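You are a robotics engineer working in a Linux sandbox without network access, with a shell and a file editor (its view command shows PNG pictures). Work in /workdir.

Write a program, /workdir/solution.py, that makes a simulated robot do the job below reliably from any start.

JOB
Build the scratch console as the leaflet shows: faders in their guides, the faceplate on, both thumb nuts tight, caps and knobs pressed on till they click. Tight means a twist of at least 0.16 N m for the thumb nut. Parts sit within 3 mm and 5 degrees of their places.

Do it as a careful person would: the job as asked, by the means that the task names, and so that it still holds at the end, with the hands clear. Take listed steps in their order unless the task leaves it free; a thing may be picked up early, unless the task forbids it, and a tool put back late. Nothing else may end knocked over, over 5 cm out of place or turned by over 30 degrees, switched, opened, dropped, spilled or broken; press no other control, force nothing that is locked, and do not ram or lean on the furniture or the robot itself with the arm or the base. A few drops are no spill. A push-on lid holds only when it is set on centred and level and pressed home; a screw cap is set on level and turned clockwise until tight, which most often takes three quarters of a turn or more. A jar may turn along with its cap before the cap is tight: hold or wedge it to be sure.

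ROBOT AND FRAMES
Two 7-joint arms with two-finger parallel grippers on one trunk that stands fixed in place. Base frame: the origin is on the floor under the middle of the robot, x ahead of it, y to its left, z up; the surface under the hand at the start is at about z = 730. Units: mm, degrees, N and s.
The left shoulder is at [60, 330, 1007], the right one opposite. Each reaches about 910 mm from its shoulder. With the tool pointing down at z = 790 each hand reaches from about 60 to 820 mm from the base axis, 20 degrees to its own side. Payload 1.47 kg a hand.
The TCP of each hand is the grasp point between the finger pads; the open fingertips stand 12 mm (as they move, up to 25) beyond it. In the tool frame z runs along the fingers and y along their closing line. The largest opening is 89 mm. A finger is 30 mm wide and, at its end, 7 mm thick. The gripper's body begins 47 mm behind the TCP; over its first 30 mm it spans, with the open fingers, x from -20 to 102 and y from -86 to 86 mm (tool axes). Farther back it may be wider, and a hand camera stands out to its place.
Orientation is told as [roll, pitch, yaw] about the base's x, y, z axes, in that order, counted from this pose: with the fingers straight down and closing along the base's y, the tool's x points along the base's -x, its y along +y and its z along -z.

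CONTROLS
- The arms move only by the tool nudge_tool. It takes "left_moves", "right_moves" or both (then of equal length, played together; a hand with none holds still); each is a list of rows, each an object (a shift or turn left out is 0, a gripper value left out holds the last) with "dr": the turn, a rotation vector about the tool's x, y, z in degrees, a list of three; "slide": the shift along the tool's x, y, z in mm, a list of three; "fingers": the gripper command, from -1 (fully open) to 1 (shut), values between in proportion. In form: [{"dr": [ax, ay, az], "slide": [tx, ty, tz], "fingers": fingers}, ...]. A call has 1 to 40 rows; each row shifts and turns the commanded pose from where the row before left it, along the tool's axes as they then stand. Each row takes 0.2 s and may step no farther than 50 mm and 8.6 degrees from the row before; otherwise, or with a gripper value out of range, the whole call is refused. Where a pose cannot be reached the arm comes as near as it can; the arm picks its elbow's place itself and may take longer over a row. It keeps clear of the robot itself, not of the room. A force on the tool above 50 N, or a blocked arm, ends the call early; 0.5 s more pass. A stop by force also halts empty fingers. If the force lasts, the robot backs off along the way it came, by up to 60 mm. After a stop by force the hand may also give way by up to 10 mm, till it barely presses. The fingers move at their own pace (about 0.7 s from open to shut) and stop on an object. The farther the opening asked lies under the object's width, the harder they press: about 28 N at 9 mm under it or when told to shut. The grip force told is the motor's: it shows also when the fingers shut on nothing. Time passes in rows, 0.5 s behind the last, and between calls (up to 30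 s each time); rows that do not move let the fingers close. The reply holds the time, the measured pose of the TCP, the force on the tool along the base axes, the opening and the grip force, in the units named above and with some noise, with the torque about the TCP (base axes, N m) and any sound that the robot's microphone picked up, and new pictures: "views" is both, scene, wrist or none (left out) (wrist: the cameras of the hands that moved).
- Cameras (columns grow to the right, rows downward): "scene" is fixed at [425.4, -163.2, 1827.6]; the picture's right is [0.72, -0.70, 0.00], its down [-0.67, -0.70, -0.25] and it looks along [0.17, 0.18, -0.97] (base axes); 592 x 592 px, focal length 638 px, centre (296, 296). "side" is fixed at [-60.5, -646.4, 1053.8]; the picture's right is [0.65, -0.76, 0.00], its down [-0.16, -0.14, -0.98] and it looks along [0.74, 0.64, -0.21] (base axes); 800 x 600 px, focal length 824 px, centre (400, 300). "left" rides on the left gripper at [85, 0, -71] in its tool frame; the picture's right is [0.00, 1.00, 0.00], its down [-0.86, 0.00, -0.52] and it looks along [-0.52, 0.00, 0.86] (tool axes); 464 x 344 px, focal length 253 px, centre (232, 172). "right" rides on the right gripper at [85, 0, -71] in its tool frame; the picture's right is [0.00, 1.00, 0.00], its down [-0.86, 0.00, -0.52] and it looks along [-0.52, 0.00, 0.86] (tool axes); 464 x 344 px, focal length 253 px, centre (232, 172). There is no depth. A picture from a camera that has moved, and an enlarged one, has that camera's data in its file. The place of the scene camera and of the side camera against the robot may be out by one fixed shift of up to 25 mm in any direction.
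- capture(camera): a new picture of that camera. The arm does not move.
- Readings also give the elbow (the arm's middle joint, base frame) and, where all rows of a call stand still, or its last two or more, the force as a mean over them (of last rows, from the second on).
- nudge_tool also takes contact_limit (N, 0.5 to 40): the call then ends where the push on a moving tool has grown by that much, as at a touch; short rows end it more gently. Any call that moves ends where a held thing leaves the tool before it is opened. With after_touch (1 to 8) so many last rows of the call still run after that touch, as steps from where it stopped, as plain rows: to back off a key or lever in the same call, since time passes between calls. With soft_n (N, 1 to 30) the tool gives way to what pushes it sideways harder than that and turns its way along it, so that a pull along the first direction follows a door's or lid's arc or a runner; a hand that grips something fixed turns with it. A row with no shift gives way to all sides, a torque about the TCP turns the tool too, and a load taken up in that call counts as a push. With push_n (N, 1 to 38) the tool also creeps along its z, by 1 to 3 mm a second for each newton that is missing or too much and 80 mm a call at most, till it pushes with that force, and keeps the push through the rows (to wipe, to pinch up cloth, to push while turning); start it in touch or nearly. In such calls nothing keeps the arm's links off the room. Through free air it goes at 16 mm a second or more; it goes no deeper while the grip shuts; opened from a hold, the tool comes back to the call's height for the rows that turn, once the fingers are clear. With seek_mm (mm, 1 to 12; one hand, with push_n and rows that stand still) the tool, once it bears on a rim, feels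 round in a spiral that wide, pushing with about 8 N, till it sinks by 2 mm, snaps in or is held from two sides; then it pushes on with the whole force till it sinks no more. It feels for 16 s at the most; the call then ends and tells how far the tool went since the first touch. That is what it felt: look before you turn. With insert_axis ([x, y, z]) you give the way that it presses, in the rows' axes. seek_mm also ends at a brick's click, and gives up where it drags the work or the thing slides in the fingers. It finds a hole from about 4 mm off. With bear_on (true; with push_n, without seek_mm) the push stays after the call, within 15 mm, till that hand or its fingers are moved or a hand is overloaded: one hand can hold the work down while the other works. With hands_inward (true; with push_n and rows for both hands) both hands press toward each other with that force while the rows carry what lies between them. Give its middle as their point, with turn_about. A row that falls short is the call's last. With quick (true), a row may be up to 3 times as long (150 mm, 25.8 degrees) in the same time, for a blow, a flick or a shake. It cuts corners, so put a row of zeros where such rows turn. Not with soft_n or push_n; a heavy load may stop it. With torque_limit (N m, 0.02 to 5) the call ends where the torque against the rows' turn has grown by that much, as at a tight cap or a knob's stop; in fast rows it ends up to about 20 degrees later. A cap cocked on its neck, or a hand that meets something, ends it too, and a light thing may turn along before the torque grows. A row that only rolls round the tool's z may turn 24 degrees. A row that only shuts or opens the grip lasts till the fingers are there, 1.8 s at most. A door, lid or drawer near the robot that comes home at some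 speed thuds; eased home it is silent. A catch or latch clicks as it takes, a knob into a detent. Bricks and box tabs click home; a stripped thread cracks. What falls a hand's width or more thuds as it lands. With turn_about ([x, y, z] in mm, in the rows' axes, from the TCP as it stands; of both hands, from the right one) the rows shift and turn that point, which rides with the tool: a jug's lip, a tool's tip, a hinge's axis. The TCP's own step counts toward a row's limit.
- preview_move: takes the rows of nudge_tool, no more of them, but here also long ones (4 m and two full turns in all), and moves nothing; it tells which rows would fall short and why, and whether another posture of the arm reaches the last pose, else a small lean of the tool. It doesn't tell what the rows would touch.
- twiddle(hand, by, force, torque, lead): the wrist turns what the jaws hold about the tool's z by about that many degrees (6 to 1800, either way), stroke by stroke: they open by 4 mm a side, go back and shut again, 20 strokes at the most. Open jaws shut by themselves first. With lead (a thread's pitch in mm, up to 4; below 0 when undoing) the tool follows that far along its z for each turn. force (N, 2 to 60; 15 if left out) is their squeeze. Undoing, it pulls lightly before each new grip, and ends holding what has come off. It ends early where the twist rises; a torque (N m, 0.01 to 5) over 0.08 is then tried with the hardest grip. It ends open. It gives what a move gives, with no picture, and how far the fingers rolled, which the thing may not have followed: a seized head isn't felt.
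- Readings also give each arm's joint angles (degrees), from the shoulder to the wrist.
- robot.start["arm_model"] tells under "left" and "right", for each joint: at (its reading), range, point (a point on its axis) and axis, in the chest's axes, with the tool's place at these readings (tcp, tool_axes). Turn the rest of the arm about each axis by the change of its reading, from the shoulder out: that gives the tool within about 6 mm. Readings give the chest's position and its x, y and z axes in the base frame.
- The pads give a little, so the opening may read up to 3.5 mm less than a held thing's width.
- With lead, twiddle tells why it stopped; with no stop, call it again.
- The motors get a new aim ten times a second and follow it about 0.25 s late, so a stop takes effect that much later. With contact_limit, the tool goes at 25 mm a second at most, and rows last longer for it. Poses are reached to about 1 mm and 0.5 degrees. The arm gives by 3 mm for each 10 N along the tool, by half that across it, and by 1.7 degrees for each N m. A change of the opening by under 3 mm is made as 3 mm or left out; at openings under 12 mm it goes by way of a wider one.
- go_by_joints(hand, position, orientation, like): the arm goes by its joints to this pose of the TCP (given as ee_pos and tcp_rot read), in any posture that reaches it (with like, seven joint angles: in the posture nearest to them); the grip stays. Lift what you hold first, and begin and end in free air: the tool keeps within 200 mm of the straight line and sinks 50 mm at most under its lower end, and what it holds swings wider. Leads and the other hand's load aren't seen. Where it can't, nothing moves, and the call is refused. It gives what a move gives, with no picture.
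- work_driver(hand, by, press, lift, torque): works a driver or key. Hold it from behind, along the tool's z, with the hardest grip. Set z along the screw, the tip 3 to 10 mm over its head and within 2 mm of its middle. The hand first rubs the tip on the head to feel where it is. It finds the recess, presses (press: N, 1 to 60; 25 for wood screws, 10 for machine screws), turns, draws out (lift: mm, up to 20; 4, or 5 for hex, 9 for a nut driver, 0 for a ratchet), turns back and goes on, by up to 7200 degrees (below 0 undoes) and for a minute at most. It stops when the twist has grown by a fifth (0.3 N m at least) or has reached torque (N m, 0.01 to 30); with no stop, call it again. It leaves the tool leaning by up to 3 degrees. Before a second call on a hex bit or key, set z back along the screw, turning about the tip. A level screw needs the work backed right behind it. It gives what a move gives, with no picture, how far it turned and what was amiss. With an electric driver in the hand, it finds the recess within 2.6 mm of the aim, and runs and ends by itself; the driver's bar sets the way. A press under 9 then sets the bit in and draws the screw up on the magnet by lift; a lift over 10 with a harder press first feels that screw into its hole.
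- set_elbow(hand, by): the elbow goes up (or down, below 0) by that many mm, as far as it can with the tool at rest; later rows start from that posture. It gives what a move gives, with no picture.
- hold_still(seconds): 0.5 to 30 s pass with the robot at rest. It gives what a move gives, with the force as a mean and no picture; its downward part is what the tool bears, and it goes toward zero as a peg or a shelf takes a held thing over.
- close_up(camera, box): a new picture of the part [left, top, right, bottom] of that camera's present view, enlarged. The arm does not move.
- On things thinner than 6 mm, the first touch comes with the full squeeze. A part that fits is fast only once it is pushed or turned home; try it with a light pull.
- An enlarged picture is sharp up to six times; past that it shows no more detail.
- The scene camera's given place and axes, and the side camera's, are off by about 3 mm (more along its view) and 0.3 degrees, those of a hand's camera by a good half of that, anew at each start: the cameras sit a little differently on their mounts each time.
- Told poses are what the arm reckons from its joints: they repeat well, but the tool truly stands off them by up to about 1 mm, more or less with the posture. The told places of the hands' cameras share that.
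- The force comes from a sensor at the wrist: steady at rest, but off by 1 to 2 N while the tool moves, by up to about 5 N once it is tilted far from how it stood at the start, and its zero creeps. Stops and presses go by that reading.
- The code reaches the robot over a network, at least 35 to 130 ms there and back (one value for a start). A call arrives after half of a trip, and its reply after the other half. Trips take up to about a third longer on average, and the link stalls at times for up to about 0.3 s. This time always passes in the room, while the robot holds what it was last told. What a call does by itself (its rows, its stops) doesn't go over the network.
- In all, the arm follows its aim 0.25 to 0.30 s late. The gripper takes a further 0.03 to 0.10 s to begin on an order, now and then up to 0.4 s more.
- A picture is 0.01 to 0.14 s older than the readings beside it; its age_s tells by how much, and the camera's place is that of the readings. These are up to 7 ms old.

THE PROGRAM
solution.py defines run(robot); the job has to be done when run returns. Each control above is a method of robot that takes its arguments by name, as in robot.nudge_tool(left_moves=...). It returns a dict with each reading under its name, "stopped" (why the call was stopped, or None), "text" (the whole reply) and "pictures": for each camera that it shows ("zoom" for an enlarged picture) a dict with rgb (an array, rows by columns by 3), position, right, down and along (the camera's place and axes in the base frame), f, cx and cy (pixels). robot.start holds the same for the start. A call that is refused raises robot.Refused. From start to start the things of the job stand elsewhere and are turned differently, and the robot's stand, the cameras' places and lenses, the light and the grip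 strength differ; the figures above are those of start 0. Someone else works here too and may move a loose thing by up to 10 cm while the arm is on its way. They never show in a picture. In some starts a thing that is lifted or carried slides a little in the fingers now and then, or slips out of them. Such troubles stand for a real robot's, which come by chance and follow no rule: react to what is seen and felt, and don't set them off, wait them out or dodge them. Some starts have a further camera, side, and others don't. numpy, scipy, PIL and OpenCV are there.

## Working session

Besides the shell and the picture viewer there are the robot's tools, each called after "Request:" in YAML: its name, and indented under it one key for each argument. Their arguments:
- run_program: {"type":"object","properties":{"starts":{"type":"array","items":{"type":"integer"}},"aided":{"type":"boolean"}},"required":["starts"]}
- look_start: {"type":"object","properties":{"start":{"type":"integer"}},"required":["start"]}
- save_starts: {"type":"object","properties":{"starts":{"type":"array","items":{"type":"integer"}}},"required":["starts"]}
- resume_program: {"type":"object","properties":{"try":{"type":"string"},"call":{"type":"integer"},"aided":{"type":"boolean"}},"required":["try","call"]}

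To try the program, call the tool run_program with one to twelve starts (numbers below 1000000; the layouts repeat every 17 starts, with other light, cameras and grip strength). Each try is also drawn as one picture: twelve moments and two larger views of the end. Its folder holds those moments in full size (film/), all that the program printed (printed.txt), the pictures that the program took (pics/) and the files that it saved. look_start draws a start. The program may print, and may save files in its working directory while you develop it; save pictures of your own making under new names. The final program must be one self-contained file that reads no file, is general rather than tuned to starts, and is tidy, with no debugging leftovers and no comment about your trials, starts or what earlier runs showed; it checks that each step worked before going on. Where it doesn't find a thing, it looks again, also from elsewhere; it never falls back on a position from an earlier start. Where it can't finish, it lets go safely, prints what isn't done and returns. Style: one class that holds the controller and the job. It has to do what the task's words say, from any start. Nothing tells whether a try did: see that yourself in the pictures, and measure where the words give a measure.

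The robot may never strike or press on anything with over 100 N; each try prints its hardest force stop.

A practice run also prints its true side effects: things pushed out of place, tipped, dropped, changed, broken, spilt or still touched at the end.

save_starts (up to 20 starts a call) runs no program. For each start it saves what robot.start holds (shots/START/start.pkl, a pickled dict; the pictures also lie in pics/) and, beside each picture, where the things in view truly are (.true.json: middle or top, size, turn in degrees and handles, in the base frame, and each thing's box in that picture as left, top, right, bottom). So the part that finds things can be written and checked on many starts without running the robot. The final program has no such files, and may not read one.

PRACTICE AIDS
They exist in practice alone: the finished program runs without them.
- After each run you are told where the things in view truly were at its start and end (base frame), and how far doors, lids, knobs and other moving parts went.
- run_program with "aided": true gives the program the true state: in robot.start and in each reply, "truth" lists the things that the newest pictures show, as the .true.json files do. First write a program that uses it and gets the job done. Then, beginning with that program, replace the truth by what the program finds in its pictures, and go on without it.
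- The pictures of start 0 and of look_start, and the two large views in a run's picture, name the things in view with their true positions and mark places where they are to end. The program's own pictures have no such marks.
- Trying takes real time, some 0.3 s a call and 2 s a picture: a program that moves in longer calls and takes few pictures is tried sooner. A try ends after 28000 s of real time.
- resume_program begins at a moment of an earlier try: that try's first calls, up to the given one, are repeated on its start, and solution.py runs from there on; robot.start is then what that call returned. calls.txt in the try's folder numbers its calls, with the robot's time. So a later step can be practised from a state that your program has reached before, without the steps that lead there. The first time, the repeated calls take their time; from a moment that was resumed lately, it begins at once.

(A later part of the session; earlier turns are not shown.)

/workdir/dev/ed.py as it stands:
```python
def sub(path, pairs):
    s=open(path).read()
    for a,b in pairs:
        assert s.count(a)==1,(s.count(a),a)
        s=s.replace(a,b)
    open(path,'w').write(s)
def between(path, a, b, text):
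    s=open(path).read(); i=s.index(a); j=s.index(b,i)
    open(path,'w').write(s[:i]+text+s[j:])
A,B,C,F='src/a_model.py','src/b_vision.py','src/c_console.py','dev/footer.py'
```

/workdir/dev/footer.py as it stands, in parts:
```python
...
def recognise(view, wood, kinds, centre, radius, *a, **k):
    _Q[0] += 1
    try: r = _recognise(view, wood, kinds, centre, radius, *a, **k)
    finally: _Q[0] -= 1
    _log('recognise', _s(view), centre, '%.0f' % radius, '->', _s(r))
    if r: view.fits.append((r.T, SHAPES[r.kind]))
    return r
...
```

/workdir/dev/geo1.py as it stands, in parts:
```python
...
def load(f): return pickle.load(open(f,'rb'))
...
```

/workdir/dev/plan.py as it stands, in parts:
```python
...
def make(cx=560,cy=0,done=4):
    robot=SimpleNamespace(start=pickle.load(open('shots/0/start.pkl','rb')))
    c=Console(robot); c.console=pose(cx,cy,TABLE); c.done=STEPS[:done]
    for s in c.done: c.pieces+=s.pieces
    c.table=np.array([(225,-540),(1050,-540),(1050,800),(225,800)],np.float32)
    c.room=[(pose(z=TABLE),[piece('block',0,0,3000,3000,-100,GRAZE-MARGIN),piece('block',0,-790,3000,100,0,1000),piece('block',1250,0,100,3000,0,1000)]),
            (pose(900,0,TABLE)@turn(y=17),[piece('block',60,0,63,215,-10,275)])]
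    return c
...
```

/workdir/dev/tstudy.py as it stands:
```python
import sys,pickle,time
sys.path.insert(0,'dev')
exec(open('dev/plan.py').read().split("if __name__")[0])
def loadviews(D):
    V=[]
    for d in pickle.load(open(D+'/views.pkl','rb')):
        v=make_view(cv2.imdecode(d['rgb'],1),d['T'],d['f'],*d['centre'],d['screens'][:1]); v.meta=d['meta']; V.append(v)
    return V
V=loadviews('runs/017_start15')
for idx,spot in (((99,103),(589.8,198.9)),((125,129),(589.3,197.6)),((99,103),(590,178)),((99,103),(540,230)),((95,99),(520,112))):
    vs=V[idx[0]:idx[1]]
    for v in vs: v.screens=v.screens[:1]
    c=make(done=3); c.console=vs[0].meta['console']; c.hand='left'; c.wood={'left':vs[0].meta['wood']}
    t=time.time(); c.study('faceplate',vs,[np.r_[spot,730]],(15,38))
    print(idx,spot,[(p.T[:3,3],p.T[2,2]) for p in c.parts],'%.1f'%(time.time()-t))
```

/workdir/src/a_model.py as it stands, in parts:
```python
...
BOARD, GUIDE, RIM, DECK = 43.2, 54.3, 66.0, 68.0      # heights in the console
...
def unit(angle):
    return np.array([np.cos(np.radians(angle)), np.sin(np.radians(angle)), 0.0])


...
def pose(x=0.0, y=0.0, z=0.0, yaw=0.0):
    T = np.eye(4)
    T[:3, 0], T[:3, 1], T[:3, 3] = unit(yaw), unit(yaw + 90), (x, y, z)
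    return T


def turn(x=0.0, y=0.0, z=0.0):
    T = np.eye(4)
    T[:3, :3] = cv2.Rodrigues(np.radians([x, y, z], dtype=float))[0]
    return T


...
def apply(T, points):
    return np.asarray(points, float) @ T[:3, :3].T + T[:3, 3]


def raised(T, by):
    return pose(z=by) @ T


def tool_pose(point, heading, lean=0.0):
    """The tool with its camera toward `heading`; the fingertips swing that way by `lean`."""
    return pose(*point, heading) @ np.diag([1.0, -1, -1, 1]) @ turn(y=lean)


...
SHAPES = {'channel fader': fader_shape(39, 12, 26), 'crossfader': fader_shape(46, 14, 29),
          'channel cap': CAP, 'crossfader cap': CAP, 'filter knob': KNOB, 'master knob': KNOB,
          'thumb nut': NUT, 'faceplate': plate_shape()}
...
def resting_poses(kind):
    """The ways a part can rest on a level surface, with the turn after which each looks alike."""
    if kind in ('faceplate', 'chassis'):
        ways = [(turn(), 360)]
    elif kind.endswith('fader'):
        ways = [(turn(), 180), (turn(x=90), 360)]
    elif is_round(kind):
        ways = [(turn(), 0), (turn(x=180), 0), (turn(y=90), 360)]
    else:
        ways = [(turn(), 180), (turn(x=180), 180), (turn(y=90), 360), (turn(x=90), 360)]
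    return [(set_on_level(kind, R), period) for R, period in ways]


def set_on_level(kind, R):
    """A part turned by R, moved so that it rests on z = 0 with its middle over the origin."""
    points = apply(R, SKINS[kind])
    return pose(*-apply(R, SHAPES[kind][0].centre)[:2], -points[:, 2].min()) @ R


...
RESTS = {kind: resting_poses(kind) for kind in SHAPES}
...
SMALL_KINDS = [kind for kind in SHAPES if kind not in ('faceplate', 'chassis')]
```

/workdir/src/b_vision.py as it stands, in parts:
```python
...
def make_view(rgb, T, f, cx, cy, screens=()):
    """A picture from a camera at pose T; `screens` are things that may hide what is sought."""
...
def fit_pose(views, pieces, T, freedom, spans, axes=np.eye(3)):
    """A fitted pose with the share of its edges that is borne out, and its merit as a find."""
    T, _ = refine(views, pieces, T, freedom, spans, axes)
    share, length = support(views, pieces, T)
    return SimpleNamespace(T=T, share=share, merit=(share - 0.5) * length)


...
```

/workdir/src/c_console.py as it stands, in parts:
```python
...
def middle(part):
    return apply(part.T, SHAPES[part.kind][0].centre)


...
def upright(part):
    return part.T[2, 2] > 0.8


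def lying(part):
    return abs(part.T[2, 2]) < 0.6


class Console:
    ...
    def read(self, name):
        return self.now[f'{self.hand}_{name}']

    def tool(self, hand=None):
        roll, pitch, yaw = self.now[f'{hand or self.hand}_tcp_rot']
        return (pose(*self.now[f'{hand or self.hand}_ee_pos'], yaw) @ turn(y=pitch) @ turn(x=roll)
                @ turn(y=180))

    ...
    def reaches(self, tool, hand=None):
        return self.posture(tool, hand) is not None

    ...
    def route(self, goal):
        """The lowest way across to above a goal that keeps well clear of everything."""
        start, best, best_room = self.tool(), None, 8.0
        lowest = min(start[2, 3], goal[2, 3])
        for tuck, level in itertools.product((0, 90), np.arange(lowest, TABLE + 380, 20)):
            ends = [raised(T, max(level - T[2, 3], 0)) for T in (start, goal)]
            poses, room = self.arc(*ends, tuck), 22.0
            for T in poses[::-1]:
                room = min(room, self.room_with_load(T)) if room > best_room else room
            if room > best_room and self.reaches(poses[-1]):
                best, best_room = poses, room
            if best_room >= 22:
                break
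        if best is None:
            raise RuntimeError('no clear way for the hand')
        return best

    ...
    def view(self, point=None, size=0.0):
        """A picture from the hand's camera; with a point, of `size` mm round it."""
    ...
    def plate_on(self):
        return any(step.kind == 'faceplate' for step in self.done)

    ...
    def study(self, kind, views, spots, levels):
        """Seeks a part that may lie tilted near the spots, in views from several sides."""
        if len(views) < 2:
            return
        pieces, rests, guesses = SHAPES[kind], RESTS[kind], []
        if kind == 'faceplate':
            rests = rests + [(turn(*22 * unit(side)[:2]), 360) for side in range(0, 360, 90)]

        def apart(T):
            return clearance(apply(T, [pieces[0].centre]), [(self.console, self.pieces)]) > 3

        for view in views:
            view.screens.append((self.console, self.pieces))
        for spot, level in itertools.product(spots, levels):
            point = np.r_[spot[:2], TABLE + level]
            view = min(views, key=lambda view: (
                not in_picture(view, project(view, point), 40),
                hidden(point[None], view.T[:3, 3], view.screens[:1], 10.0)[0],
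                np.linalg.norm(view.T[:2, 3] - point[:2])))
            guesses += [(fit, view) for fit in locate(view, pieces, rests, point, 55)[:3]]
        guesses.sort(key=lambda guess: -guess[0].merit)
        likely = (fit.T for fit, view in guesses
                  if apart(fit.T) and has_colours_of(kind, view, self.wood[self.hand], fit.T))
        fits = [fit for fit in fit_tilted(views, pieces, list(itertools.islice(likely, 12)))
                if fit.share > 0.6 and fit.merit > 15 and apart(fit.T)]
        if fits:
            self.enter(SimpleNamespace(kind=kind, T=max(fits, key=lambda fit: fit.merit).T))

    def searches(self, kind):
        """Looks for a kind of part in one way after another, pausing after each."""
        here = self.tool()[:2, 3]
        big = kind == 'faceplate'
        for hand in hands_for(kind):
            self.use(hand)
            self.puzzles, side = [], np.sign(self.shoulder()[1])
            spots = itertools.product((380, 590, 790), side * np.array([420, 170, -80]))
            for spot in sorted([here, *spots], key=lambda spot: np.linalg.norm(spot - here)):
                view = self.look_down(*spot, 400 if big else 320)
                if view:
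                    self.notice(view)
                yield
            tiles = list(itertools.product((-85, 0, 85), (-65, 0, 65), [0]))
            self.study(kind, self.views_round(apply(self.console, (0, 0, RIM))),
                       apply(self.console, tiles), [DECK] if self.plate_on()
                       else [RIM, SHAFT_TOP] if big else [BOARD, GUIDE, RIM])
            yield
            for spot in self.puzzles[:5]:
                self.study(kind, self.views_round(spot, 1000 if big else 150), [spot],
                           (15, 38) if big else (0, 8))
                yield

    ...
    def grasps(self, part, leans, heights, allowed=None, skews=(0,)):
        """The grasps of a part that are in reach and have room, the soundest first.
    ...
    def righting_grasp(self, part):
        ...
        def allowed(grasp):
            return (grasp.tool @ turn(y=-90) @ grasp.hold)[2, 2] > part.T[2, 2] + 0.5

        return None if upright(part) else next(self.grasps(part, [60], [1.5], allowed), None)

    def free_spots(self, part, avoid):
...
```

View /workdir/tmp/m.png

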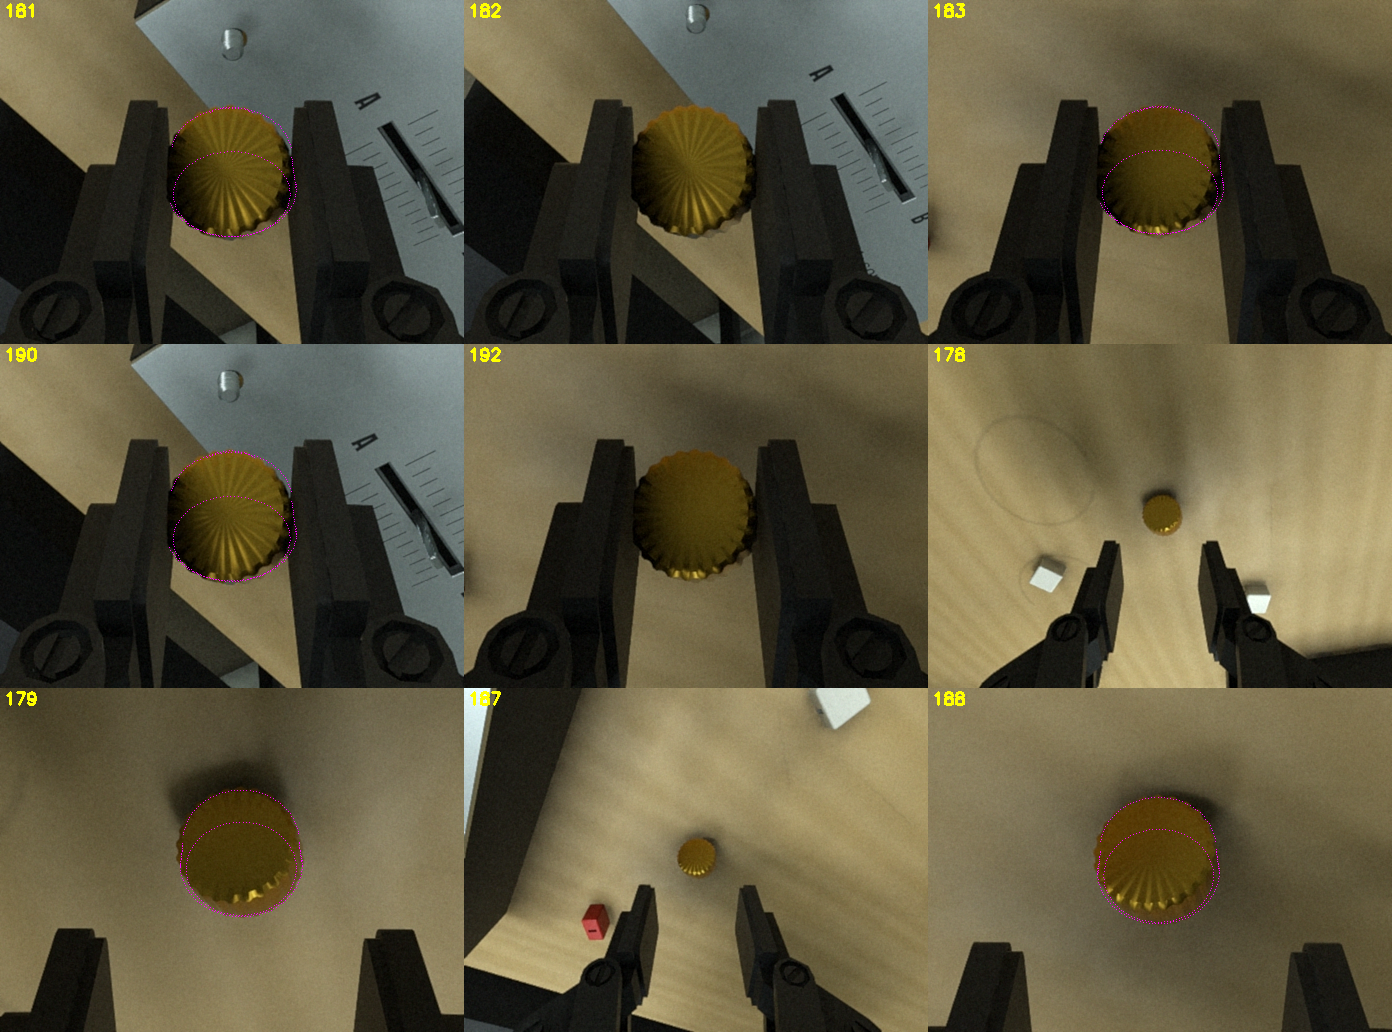

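```bash
cd /workdir; cat > dev/thold.py <<'E'
from vt import *
import re,collections
res=collections.defaultdict(list)
for D in sorted(glob.glob('runs/01[5-8]_*')):
    try: raw=pickle.load(open(D+'/views.pkl','rb'))
    except Exception: continue
    L=open(D+'/log.txt').read()
    for m in re.finditer(r'check_hold -> (\w+)[^\n]*\n\s*support \(view(\d+)\)',L):
        d=raw[int(m.group(2))]; T,pieces=d['fits'][-1]
        kind={6:'nut',4:'knob'}.get(len(pieces))
        if not kind or T[2,2]<0.95: continue
        v=make_view(cv2.imdecode(d['rgb'],1),d['T'],d['f'],*d['centre'],d['screens']); tool=d['meta']['tool']
        out=[]
        for lat in (0.2,0.7):
            f=fit_pose([v],pieces,T,(1,lat,3,0.2,0.5,0.3),(3,2,1.2,0.8,0.6,0.5),tool[:3,:3]); out+= [f.share,(inv(tool)@f.T)[1,3]]
        c=apply(T,(0,0,9 if kind=='nut' else 10)); Ti=pose(*c)@turn(x=180)@pose(*-c)@T
        inv_=max(fit_pose([v],pieces,raised(Ti,dz),(1,0.7,3,0.2,pl,0.3),(3,2,1.2,0.8,0.6,0.5),tool[:3,:3]).share for dz in (0,-4,4) for pl in (.5,6))
        res[kind].append((D[5:],int(m.group(2)),*np.round(out,2),round(inv_,2)))
for k,r in res.items():
    a=np.array([x[2:] for x in r]); print(k,len(r),'pct',np.percentile(a,[0,5,25,50,95,100],axis=0))
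    for x in sorted(r,key=lambda x:x[2])[:12]: print('  ',x[0],x[1],*x[2:])
E
cd /workdir && python3 dev/thold.py
```

```text
knob 83 pct [[ 0.84 -0.58  0.84 -0.6   0.6 ]
 [ 0.87 -0.45  0.87 -0.49  0.64]
 [ 0.91 -0.26  0.91 -0.27  0.72]
 [ 0.93 -0.1   0.94 -0.1   0.74]
 [ 0.99  0.12  0.98  0.12  0.77]
 [ 1.    0.19  1.    0.2   0.79]]
   018_start45 389 0.84 -0.39 0.84 -0.49 0.66
   016_start25 158 0.85 -0.01 0.85 -0.01 0.72
   016_start24 113 0.86 0.09 0.86 0.1 0.76
   018_start30 190 0.87 -0.15 0.87 -0.15 0.71
   018_start43 206 0.87 -0.16 0.87 -0.18 0.62
   016_start22 153 0.88 0.05 0.88 0.06 0.77
   016_start27 119 0.88 -0.45 0.88 -0.47 0.75
   018_start36 294 0.89 -0.11 0.89 -0.12 0.75
   018_start43 181 0.89 -0.15 0.89 -0.15 0.73
   018_start43 219 0.89 -0.15 0.89 -0.16 0.76
   015_start11 111 0.9 -0.41 0.9 -0.41 0.74
   015_start4 135 0.9 0.08 0.9 0.07 0.77
nut 64 pct [[ 0.64 -0.62  0.67 -0.85  0.36]
 [ 0.66 -0.47  0.7  -0.8   0.38]
 [ 0.91 -0.29  0.91 -0.33  0.49]
 [ 0.95 -0.13  0.96 -0.14  0.58]
 [ 0.98  0.09  0.98  0.1   0.69]
 [ 0.99  0.27  0.99  0.29  0.71]]
   018_start45 181 0.64 -0.26 0.67 -0.78 0.63
   018_start45 191 0.65 -0.33 0.7 -0.82 0.65
   018_start45 192 0.65 -0.4 0.7 -0.85 0.58
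   018_start45 182 0.66 -0.35 0.68 -0.77 0.65
   018_start45 190 0.66 -0.28 0.71 -0.82 0.65
   018_start45 183 0.68 -0.51 0.7 -0.8 0.57
   018_start30 96 0.78 -0.05 0.77 -0.05 0.52
   015_start1 61 0.8 -0.14 0.8 -0.14 0.6
   015_start14 68 0.8 -0.24 0.8 -0.25 0.47
   017_start13 83 0.83 -0.23 0.83 -0.24 0.66
   017_start17 131 0.83 0.01 0.83 0.01 0.46
   018_start36 172 0.83 -0.02 0.83 -0.03 0.59
```

```bash
cd /workdir; python3 - <<'E'
import pickle
V=pickle.load(open('runs/018_start45/views.pkl','rb'))
for i in (178,179,181,187,188,190,197,198,199,200):
    print(i,[t for t in (V[i]['meta']['truth'] or []) if 'nut' in str(t.get('name'))])
E
grep -n -A1 'check_hold' runs/018_start45/log.txt | grep support | sed -n 5,22p | cut -c1-120; n=$(grep -n '!! present' runs/018_start45/log.txt | head -1 | cut -d: -f1); sed -n "$((n-75)),${n}p" runs/018_start45/log.txt | grep -vE 'feel|travel|look_down'| sed 's/^ *//' | cut -c1-150
```

```text
178 [{'name': 'thumb nut', 'centre': [562.0, 14.0, 807.0], 'size': [24.0, 24.0, 18.0], 'yaw': 59.0, 'tilt': 0, 'foot_top_z': [798.0, 816.0]}, {'name': 'thumb nut', 'centre': [614.0, -216.0, 741.0], 'size': [24.0, 24.0, 18.0], 'yaw': -117.0, 'tilt': 53, 'foot_top_z': [724.0, 759.0]}]
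179 [{'name': 'thumb nut', 'centre': [562.0, 14.0, 807.0], 'size': [24.0, 24.0, 18.0], 'yaw': 59.0, 'tilt': 0, 'foot_top_z': [798.0, 816.0]}, {'name': 'thumb nut', 'centre': [614.0, -216.0, 741.0], 'size': [24.0, 24.0, 18.0], 'yaw': -117.0, 'tilt': 53, 'foot_top_z': [724.0, 759.0]}]
181 [{'name': 'thumb nut', 'centre': [562.0, 14.0, 807.0], 'size': [24.0, 24.0, 18.0], 'yaw': 59.0, 'tilt': 0, 'foot_top_z': [798.0, 816.0]}, {'name': 'thumb nut', 'centre': [359.0, 183.0, 854.0], 'size': [24.0, 24.0, 18.0], 'yaw': 44.0, 'tilt': 53, 'foot_top_z': [837.0, 872.0]}]
187 [{'name': 'thumb nut', 'centre': [562.0, 14.0, 807.0], 'size': [24.0, 24.0, 18.0], 'yaw': 59.0, 'tilt': 0, 'foot_top_z': [798.0, 816.0]}, {'name': 'thumb nut', 'centre': [454.0, -101.0, 741.0], 'size': [24.0, 24.0, 18.0], 'yaw': 21.0, 'tilt': 53, 'foot_top_z': [724.0, 759.0]}]
188 [{'name': 'thumb nut', 'centre': [562.0, 14.0, 807.0], 'size': [24.0, 24.0, 18.0], 'yaw': 59.0, 'tilt': 0, 'foot_top_z': [798.0, 816.0]}, {'name': 'thumb nut', 'centre': [454.0, -101.0, 741.0], 'size': [24.0, 24.0, 18.0], 'yaw': 21.0, 'tilt': 53, 'foot_top_z': [724.0, 759.0]}]
190 [{'name': 'thumb nut', 'centre': [562.0, 14.0, 807.0], 'size': [24.0, 24.0, 18.0], 'yaw': 59.0, 'tilt': 0, 'foot_top_z': [798.0, 816.0]}, {'name': 'thumb nut', 'centre': [359.0, 182.0, 855.0], 'size': [24.0, 24.0, 18.0], 'yaw': 44.0, 'tilt': 52, 'foot_top_z': [837.0, 872.0]}]
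197 [{'name': 'thumb nut', 'centre': [562.0, 14.0, 807.0], 'size': [24.0, 24.0, 18.0], 'yaw': 59.0, 'tilt': 0, 'foot_top_z': [798.0, 816.0]}, {'name': 'thumb nut', 'centre': [454.0, -100.0, 741.0], 'size': [24.0, 24.0, 18.0], 'yaw': 20.0, 'tilt': 53, 'foot_top_z': [724.0, 759.0]}]
198 [{'name': 'thumb nut', 'centre': [562.0, 14.0, 807.0], 'size': [24.0, 24.0, 18.0], 'yaw': 59.0, 'tilt': 0, 'foot_top_z': [798.0, 816.0]}, {'name': 'thumb nut', 'centre': [454.0, -100.0, 741.0], 'size': [24.0, 24.0, 18.0], 'yaw': 20.0, 'tilt': 53, 'foot_top_z': [724.0, 759.0]}]
199 [{'name': 'thumb nut', 'centre': [562.0, 14.0, 807.0], 'size': [24.0, 24.0, 18.0], 'yaw': 59.0, 'tilt': 0, 'foot_top_z': [798.0, 816.0]}, {'name': 'thumb nut', 'centre': [454.0, -100.0, 741.0], 'size': [24.0, 24.0, 18.0], 'yaw': 20.0, 'tilt': 53, 'foot_top_z': [724.0, 759.0]}]
200 [{'name': 'thumb nut', 'centre': [562.0, 14.0, 807.0], 'size': [24.0, 24.0, 18.0], 'yaw': 59.0, 'tilt': 0, 'foot_top_z': [798.0, 816.0]}, {'name': 'thumb nut', 'centre': [454.0, -100.0, 741.0], 'size': [24.0, 24.0, 18.0], 'yaw': 20.0, 'tilt': 53, 'foot_top_z': [724.0, 759.0]}]
386-    support (view71) <460.9 98.3 845.7 x-2> 0.83 517
492-    support (view88) <561.8 13.5 844.5 x-2> 0.96 138
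578-        support (view100) <608.9 -213.0 775.2 x-109 t90> 0.94 154
655-        support (view113) <607.8 -214.4 775.9 x-109 t90> 0.93 155
876-    support (view181) <359.0 184.1 844.4 x162> 0.62 163
881-  support (view182) <359.3 184.5 859.5 x162> 0.66 162
885-    support (view183) <455.0 -100.1 759.6 x139> 0.64 164
931-    support (view190) <359.8 183.2 844.7 x162> 0.65 164
936-  support (view191) <360.0 183.3 859.7 x162> 0.65 164
940-    support (view192) <455.2 -100.0 759.9 x139> 0.64 162
1058-        support (view221) <570.1 -434.8 770.3 x49 t90> 0.81 120
1081-        support (view224) <579.9 -424.8 762.7 x9> 0.87 121
1105-    support (view228) <358.8 182.2 846.9 x72> 0.96 133
1150-        support (view234) <577.0 -141.5 766.0 x-71 t90> 0.98 86
1173-        support (view237) <581.4 -147.6 759.6 x-101 t13> 0.99 85
1290-        support (view259) <529.1 -125.0 760.6 x-7> 0.85 93
1354-        support (view268) <529.0 -125.5 760.4 x173> 0.87 66
1378-    support (view272) <452.6 150.8 843.3 x177> 0.99 86
pick -> False 
find -> thumb nut<607.7 -215.0 742.3 x-6 t90> 0.67/30 
fitting_grasp -> None 
inspect thumb nut<607.7 -215.0 742.3 x-6 t90> 0.67/30 
support (view161) <606.8 -212.9 742.3 x-18 t90> 0.32 186
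recognise view161 [ 619.3 -216.3  730. ] 15 -> None
FORGET thumb nut<607.7 -215.0 742.3 x-6 t90> 0.67/30 by inspect view 161
inspect -> False 
grip 20 -> None @<516.9 -203.8 780.9 x-18 t45> F[-0.1 -0.6  1. ] o20.0 t944
recognise view163 [ 613.9 -219.6  730. ] 14 -> None
reset_posture 
swing <522.9 -202.6 990.0 x15> @<523.5 -203.2 990.5 x15> F[-0.5  0.1  0.7] o20.0 t953 [ 27   1 -12 112   0  67   0]
recognise view165 [ 613.  -218.3  730. ] 14 -> None
recognise view168 [ 618.  -221.3  730. ] 14 -> thumb nut<616.7 -217.6 730.0 x0> 0.67/29
find -> thumb nut<616.7 -217.6 730.0 x0> 0.67/29 cpu5.8
fitting_grasp -> grasp(<616.7 -217.6 760.5 x91> w25 o39) 
pick thumb nut<616.7 -217.6 730.0 x0> 0.67/29 grasp(<616.7 -217.6 760.5 x91> w25 o39) 
grip 38.60 -> None @<552.6 -413.7 945.2 x-10 t30> F[-0.1 -0.7  0.8] o38.1 t966
inspect thumb nut<616.7 -217.6 730.0 x0> 0.67/29 
support (view170) <616.5 -218.0 730.0 x-3> 0.24 170
recognise view170 [ 616.7 -217.6  730. ] 15 -> None
FORGET thumb nut<616.7 -217.6 730.0 x0> 0.67/29 by inspect view 170
inspect -> False 
pick -> False 
grip 20 -> None @<616.8 -217.7 810.8 x92> F[-0.3  0.   0.3] o20.0 t972
recognise view172 [ 613.7 -218.1  730. ] 14 -> None
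recognise view174 [ 613.  -218.2  730. ] 14 -> None
recognise view177 [ 616.2 -220.6  730. ] 14 -> thumb nut<616.5 -217.1 730.0 x0> 0.68/31
find -> thumb nut<616.5 -217.1 730.0 x0> 0.68/31 cpu5.6
fitting_grasp -> grasp(<616.5 -217.1 760.5 x-109> w25 o39) 
pick thumb nut<616.5 -217.1 730.0 x0> 0.68/31 grasp(<616.5 -217.1 760.5 x-109> w25 o39) 
grip 38.60 -> None @<553.5 -413.7 945.1 x-10 t30> F[ 0.  -0.1  0.8] o38.1 t990
inspect thumb nut<616.5 -217.1 730.0 x0> 0.68/31 
support (view179) <614.3 -217.7 730.0 x1> 0.62 170
recognise view179 [ 616.5 -217.1  730. ] 15 -> None
inspect -> True 
grip 0 -> None @<613.6 -217.6 760.7 x-109> F[ 0.  -0.3  1.2] o25.9 t1000
pick -> True 
present thumb nut 
placing -> <-105.0 80.0 68.0 x165> 
support (view180) <458.9 95.1 730.2 x-3> 0.89 1006
fit_console -> True 
check_hold -> False 
support (view181) <359.0 184.1 844.4 x162> 0.62 163
!! present RuntimeError('the thumb nut slid in the fingers') @<358.8 183.6 874.2 x54> F[-0.2  0.   0.1] o25.9 t1009 [47.1, 29.6, 15.5, 93.5, -9.1, 58.
```

```bash
cd /workdir; python3 - <<'E'
import sys; sys.path.insert(0,'dev')
from ed import *
sub(A,[("""        ways = [(turn(), 0), (turn(x=180), 0), (turn(y=90), 360)]
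""","""        ways = [(turn(), 0), (turn(x=180), 0), (turn(y=90), 360)]
        ways += [(turn(y=53), 360)] if kind == 'thumb nut' else []
"""),
("""def set_on_level(kind, R):
""","""def leaning_poses(kind):
    \"\"\"Typical ways in which a part lies when it has fallen against something.\"\"\"
    if kind == 'faceplate':
        return [(turn(*22 * unit(side)[:2]), 360) for side in range(0, 360, 90)]
    ways = [turn(x=45), turn(y=150)] if kind.endswith('fader') else [turn(y=45), turn(y=135)]
    return [(set_on_level(kind, R), 360) for R in ways]


def set_on_level(kind, R):
""")])
sub(C,[("""        pieces, rests, guesses = SHAPES[kind], RESTS[kind], []
        if kind == 'faceplate':
            rests = rests + [(turn(*22 * unit(side)[:2]), 360) for side in range(0, 360, 90)]
""","""        pieces, rests, guesses = SHAPES[kind], RESTS[kind] + leaning_poses(kind), []
"""),
("return abs(part.T[2, 2]) < 0.6","return abs(part.T[2, 2]) < 0.7"),
("""                       apply(self.console, tiles), [DECK] if self.plate_on()
                       else [RIM, SHAFT_TOP] if big else [BOARD, GUIDE, RIM])
""","""                       apply(self.console, tiles),
                       [DECK, SHAFT_TOP] if big or self.plate_on() else [BOARD, GUIDE, RIM])
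"""),
("""            return (grasp.tool @ turn(y=-90) @ grasp.hold)[2, 2] > part.T[2, 2] + 0.5

        return None if upright(part) else next(self.grasps(part, [60], [1.5], allowed), None)
""","""            before, after = (tool_pose((0, 0, 0), 0, lean) @ grasp.hold for lean in (60, -30))
            return after[2, 2] > before[2, 2] + 0.5

        return None if upright(part) else next(self.grasps(part, [60], (1.5, 4), allowed), None)
"""),
("""            if room > best_room and self.reaches(poses[-1]):
                best, best_room = poses, room
            if best_room >= 22:
                break
        if best is None:
""","""            if room > best_room and not self.reaches(poses[-1]):
                room -= 13
            if room > best_room:
                best, best_room = poses, room
            if best_room >= 22:
                break
        if best is None:
            self.bumps.append(goal)
""")])
E
cat > dev/tstudy2.py <<'E'
exec(open('dev/tstudy.py').read().split("V=loadviews")[0])
V=loadviews('runs/018_start38')
tiles=list(itertools.product((-85,0,85),(-65,0,65),[0]))
for kind,i,hand,done,levels in (('channel fader',53,'right',0,[BOARD,GUIDE,RIM]),('channel fader',67,'left',0,[BOARD,GUIDE,RIM]),('channel fader',86,'right',1,[BOARD,GUIDE,RIM]),('channel fader',100,'left',1,[BOARD,GUIDE,RIM]),('channel fader',114,'right',1,[BOARD,GUIDE,RIM]),('crossfader',114,'right',1,[BOARD,GUIDE,RIM]),
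    ('thumb nut',203,'right',5,[DECK,SHAFT_TOP]),('thumb nut',217,'left',5,[DECK,SHAFT_TOP]),('channel cap',203,'right',5,[DECK,SHAFT_TOP]),('filter knob',203,'right',5,[DECK,SHAFT_TOP]),('crossfader cap',203,'right',5,[DECK,SHAFT_TOP]),('master knob',203,'right',5,[DECK,SHAFT_TOP])):
    vs=V[i:i+4]
    for v in vs: v.screens=v.screens[:1]
    c=make(done=done); c.console=vs[0].meta['console']; c.hand=hand; c.wood={hand:vs[0].meta['wood']}
    t=time.time(); c.study(kind,vs,apply(c.console,tiles),levels)
    print(kind,i,[(middle(p),round(p.T[2,2],2)) for p in c.parts],'%.1f'%(time.time()-t),flush=True)
V=loadviews('runs/018_start45')
for i in (161,163,165,168,170,172,174,177,179,188):
    v=V[i]; r=recognise(v,v.meta['wood'],SMALL_KINDS[2:],np.array([614,-216,730.]) if i<180 else np.array([454,-101,730.]),15)
    print(i,r and (r.kind,middle(r),round(r.T[2,2],2),round(r.share,2)))
E
python3 dev/tstudy2.py > tmp/p1.txt 2>&1 & timeout 500 python3 dev/plan.py 'thumb nut' 150 > tmp/p2.txt; wait; cat tmp/p1.txt tmp/p2.txt
```

```text
channel fader 53 [] 17.8
channel fader 67 [] 17.9
channel fader 86 [] 18.9
channel fader 100 [] 17.9
channel fader 114 [] 17.2
crossfader 114 [] 17.3
thumb nut 203 [(array([537.5,  42.6, 828.1]), np.float64(1.0))] 21.1
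thumb nut 217 [] 19.5
channel cap 203 [(array([491.7,  49.6, 822.3]), np.float64(-0.37))] 15.4
filter knob 203 [] 15.8
crossfader cap 203 [] 11.7
master knob 203 [] 11.2
161 ('thumb nut', array([ 613. , -220.6,  743. ]), np.float64(0.6), np.float64(0.77))
163 ('thumb nut', array([ 613. , -220.1,  743. ]), np.float64(0.6), np.float64(0.8))
165 ('thumb nut', array([ 612.9, -218.5,  742.9]), np.float64(0.6), np.float64(0.78))
168 ('thumb nut', array([ 616.5, -218.5,  742.9]), np.float64(0.6), np.float64(0.72))
170 ('thumb nut', array([ 613.6, -218.1,  742.9]), np.float64(0.6), np.float64(0.71))
172 ('thumb nut', array([ 613.9, -218.6,  742.9]), np.float64(0.6), np.float64(0.82))
174 ('thumb nut', array([ 612.9, -218.6,  742.9]), np.float64(0.6), np.float64(0.77))
177 ('thumb nut', array([ 616.3, -218.1,  742.9]), np.float64(0.6), np.float64(0.72))
179 ('thumb nut', array([ 614. , -218.7,  742.9]), np.float64(0.6), np.float64(0.78))
188 ('thumb nut', array([455.3, -99.5, 743. ]), np.float64(0.6), np.float64(0.78))
FAIL 3 641 -17 68 []
long 1 704 7 0 ['haul[-95.   0.]', 'r-0', 'r1']
long 3 416 -7 0 ['haul[35.  0.]', 'r0', 'r1']
long 3 727 12 0 ['haul[-65.   0.]', 'r-0', 'r1']
FAIL 3 841 -409 0 []
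long 3 505 -120 0 ['haul[ 0. 80.]', 'r0', 'r1']
long 2 727 -47 0 ['haul[-65.   0.]', 'r-0', 'r1']
long 3 701 -77 0 ['haul[-95.   0.]', 'r1']
thumb nut Counter({2: 79, 1: 30, 3: 24, 0: 14, 'fail': 2, 4: 1}) 1.0s each
```

```bash
cd /workdir; ls; wc -l src/*.py dev/*.py; cat dev/build.sh
```

```text
dev
log.txt
pics
runs
shots
solution.py
src
start0
tmp
   312 src/a_model.py
   396 src/b_vision.py
  1098 src/c_console.py
    69 dev/base.py
    21 dev/drops.py
    16 dev/e1.py
    57 dev/e10.py
    20 dev/e11.py
    50 dev/e2.py
    28 dev/e3.py
    45 dev/e4.py
    28 dev/e5.py
    30 dev/e6.py
    40 dev/e7.py
    28 dev/e8.py
    40 dev/e9.py
    10 dev/ed.py
   138 dev/footer.py
     6 dev/g4.py
    40 dev/g5.py
    38 dev/g6.py
    21 dev/g7.py
    47 dev/geo1.py
    29 dev/geo2.py
    48 dev/geo3.py
    25 dev/lay.py
    40 dev/lib2.py
    14 dev/mont.py
    40 dev/plan.py
    16 dev/sv.py
    15 dev/t1.py
     8 dev/t10.py
    35 dev/t11.py
     9 dev/t12.py
     9 dev/t2.py
    80 dev/t3.py
    12 dev/t4.py
    21 dev/t5.py
    16 dev/t6.py
    12 dev/t7.py
    13 dev/t8.py
    29 dev/t9.py
    21 dev/thold.py
    15 dev/tstudy.py
    14 dev/tstudy2.py
    22 dev/vt.py
  3121 total
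#!/bin/bash
# dev/build.sh        -> final file;  dev/build.sh dev [extra.py] -> with the logging footer
cd /workdir
cat src/a_model.py src/b_vision.py src/c_*.py > solution.py
if [ "$1" = dev ]; then
  echo "
_LOUD = 'survey find_console calibrate fit fetch pick put_down move_aside inspect haul present enter_place press_with_fingertips tighten sitting resume recover reset_posture put_console_back study look_down make_room'.split()" >> solution.py
  cat dev/footer.py >> solution.py
  [ -n "$2" ] && cat "$2" >> solution.py
fi
python3 -c "import ast;ast.parse(open('solution.py').read())"
```

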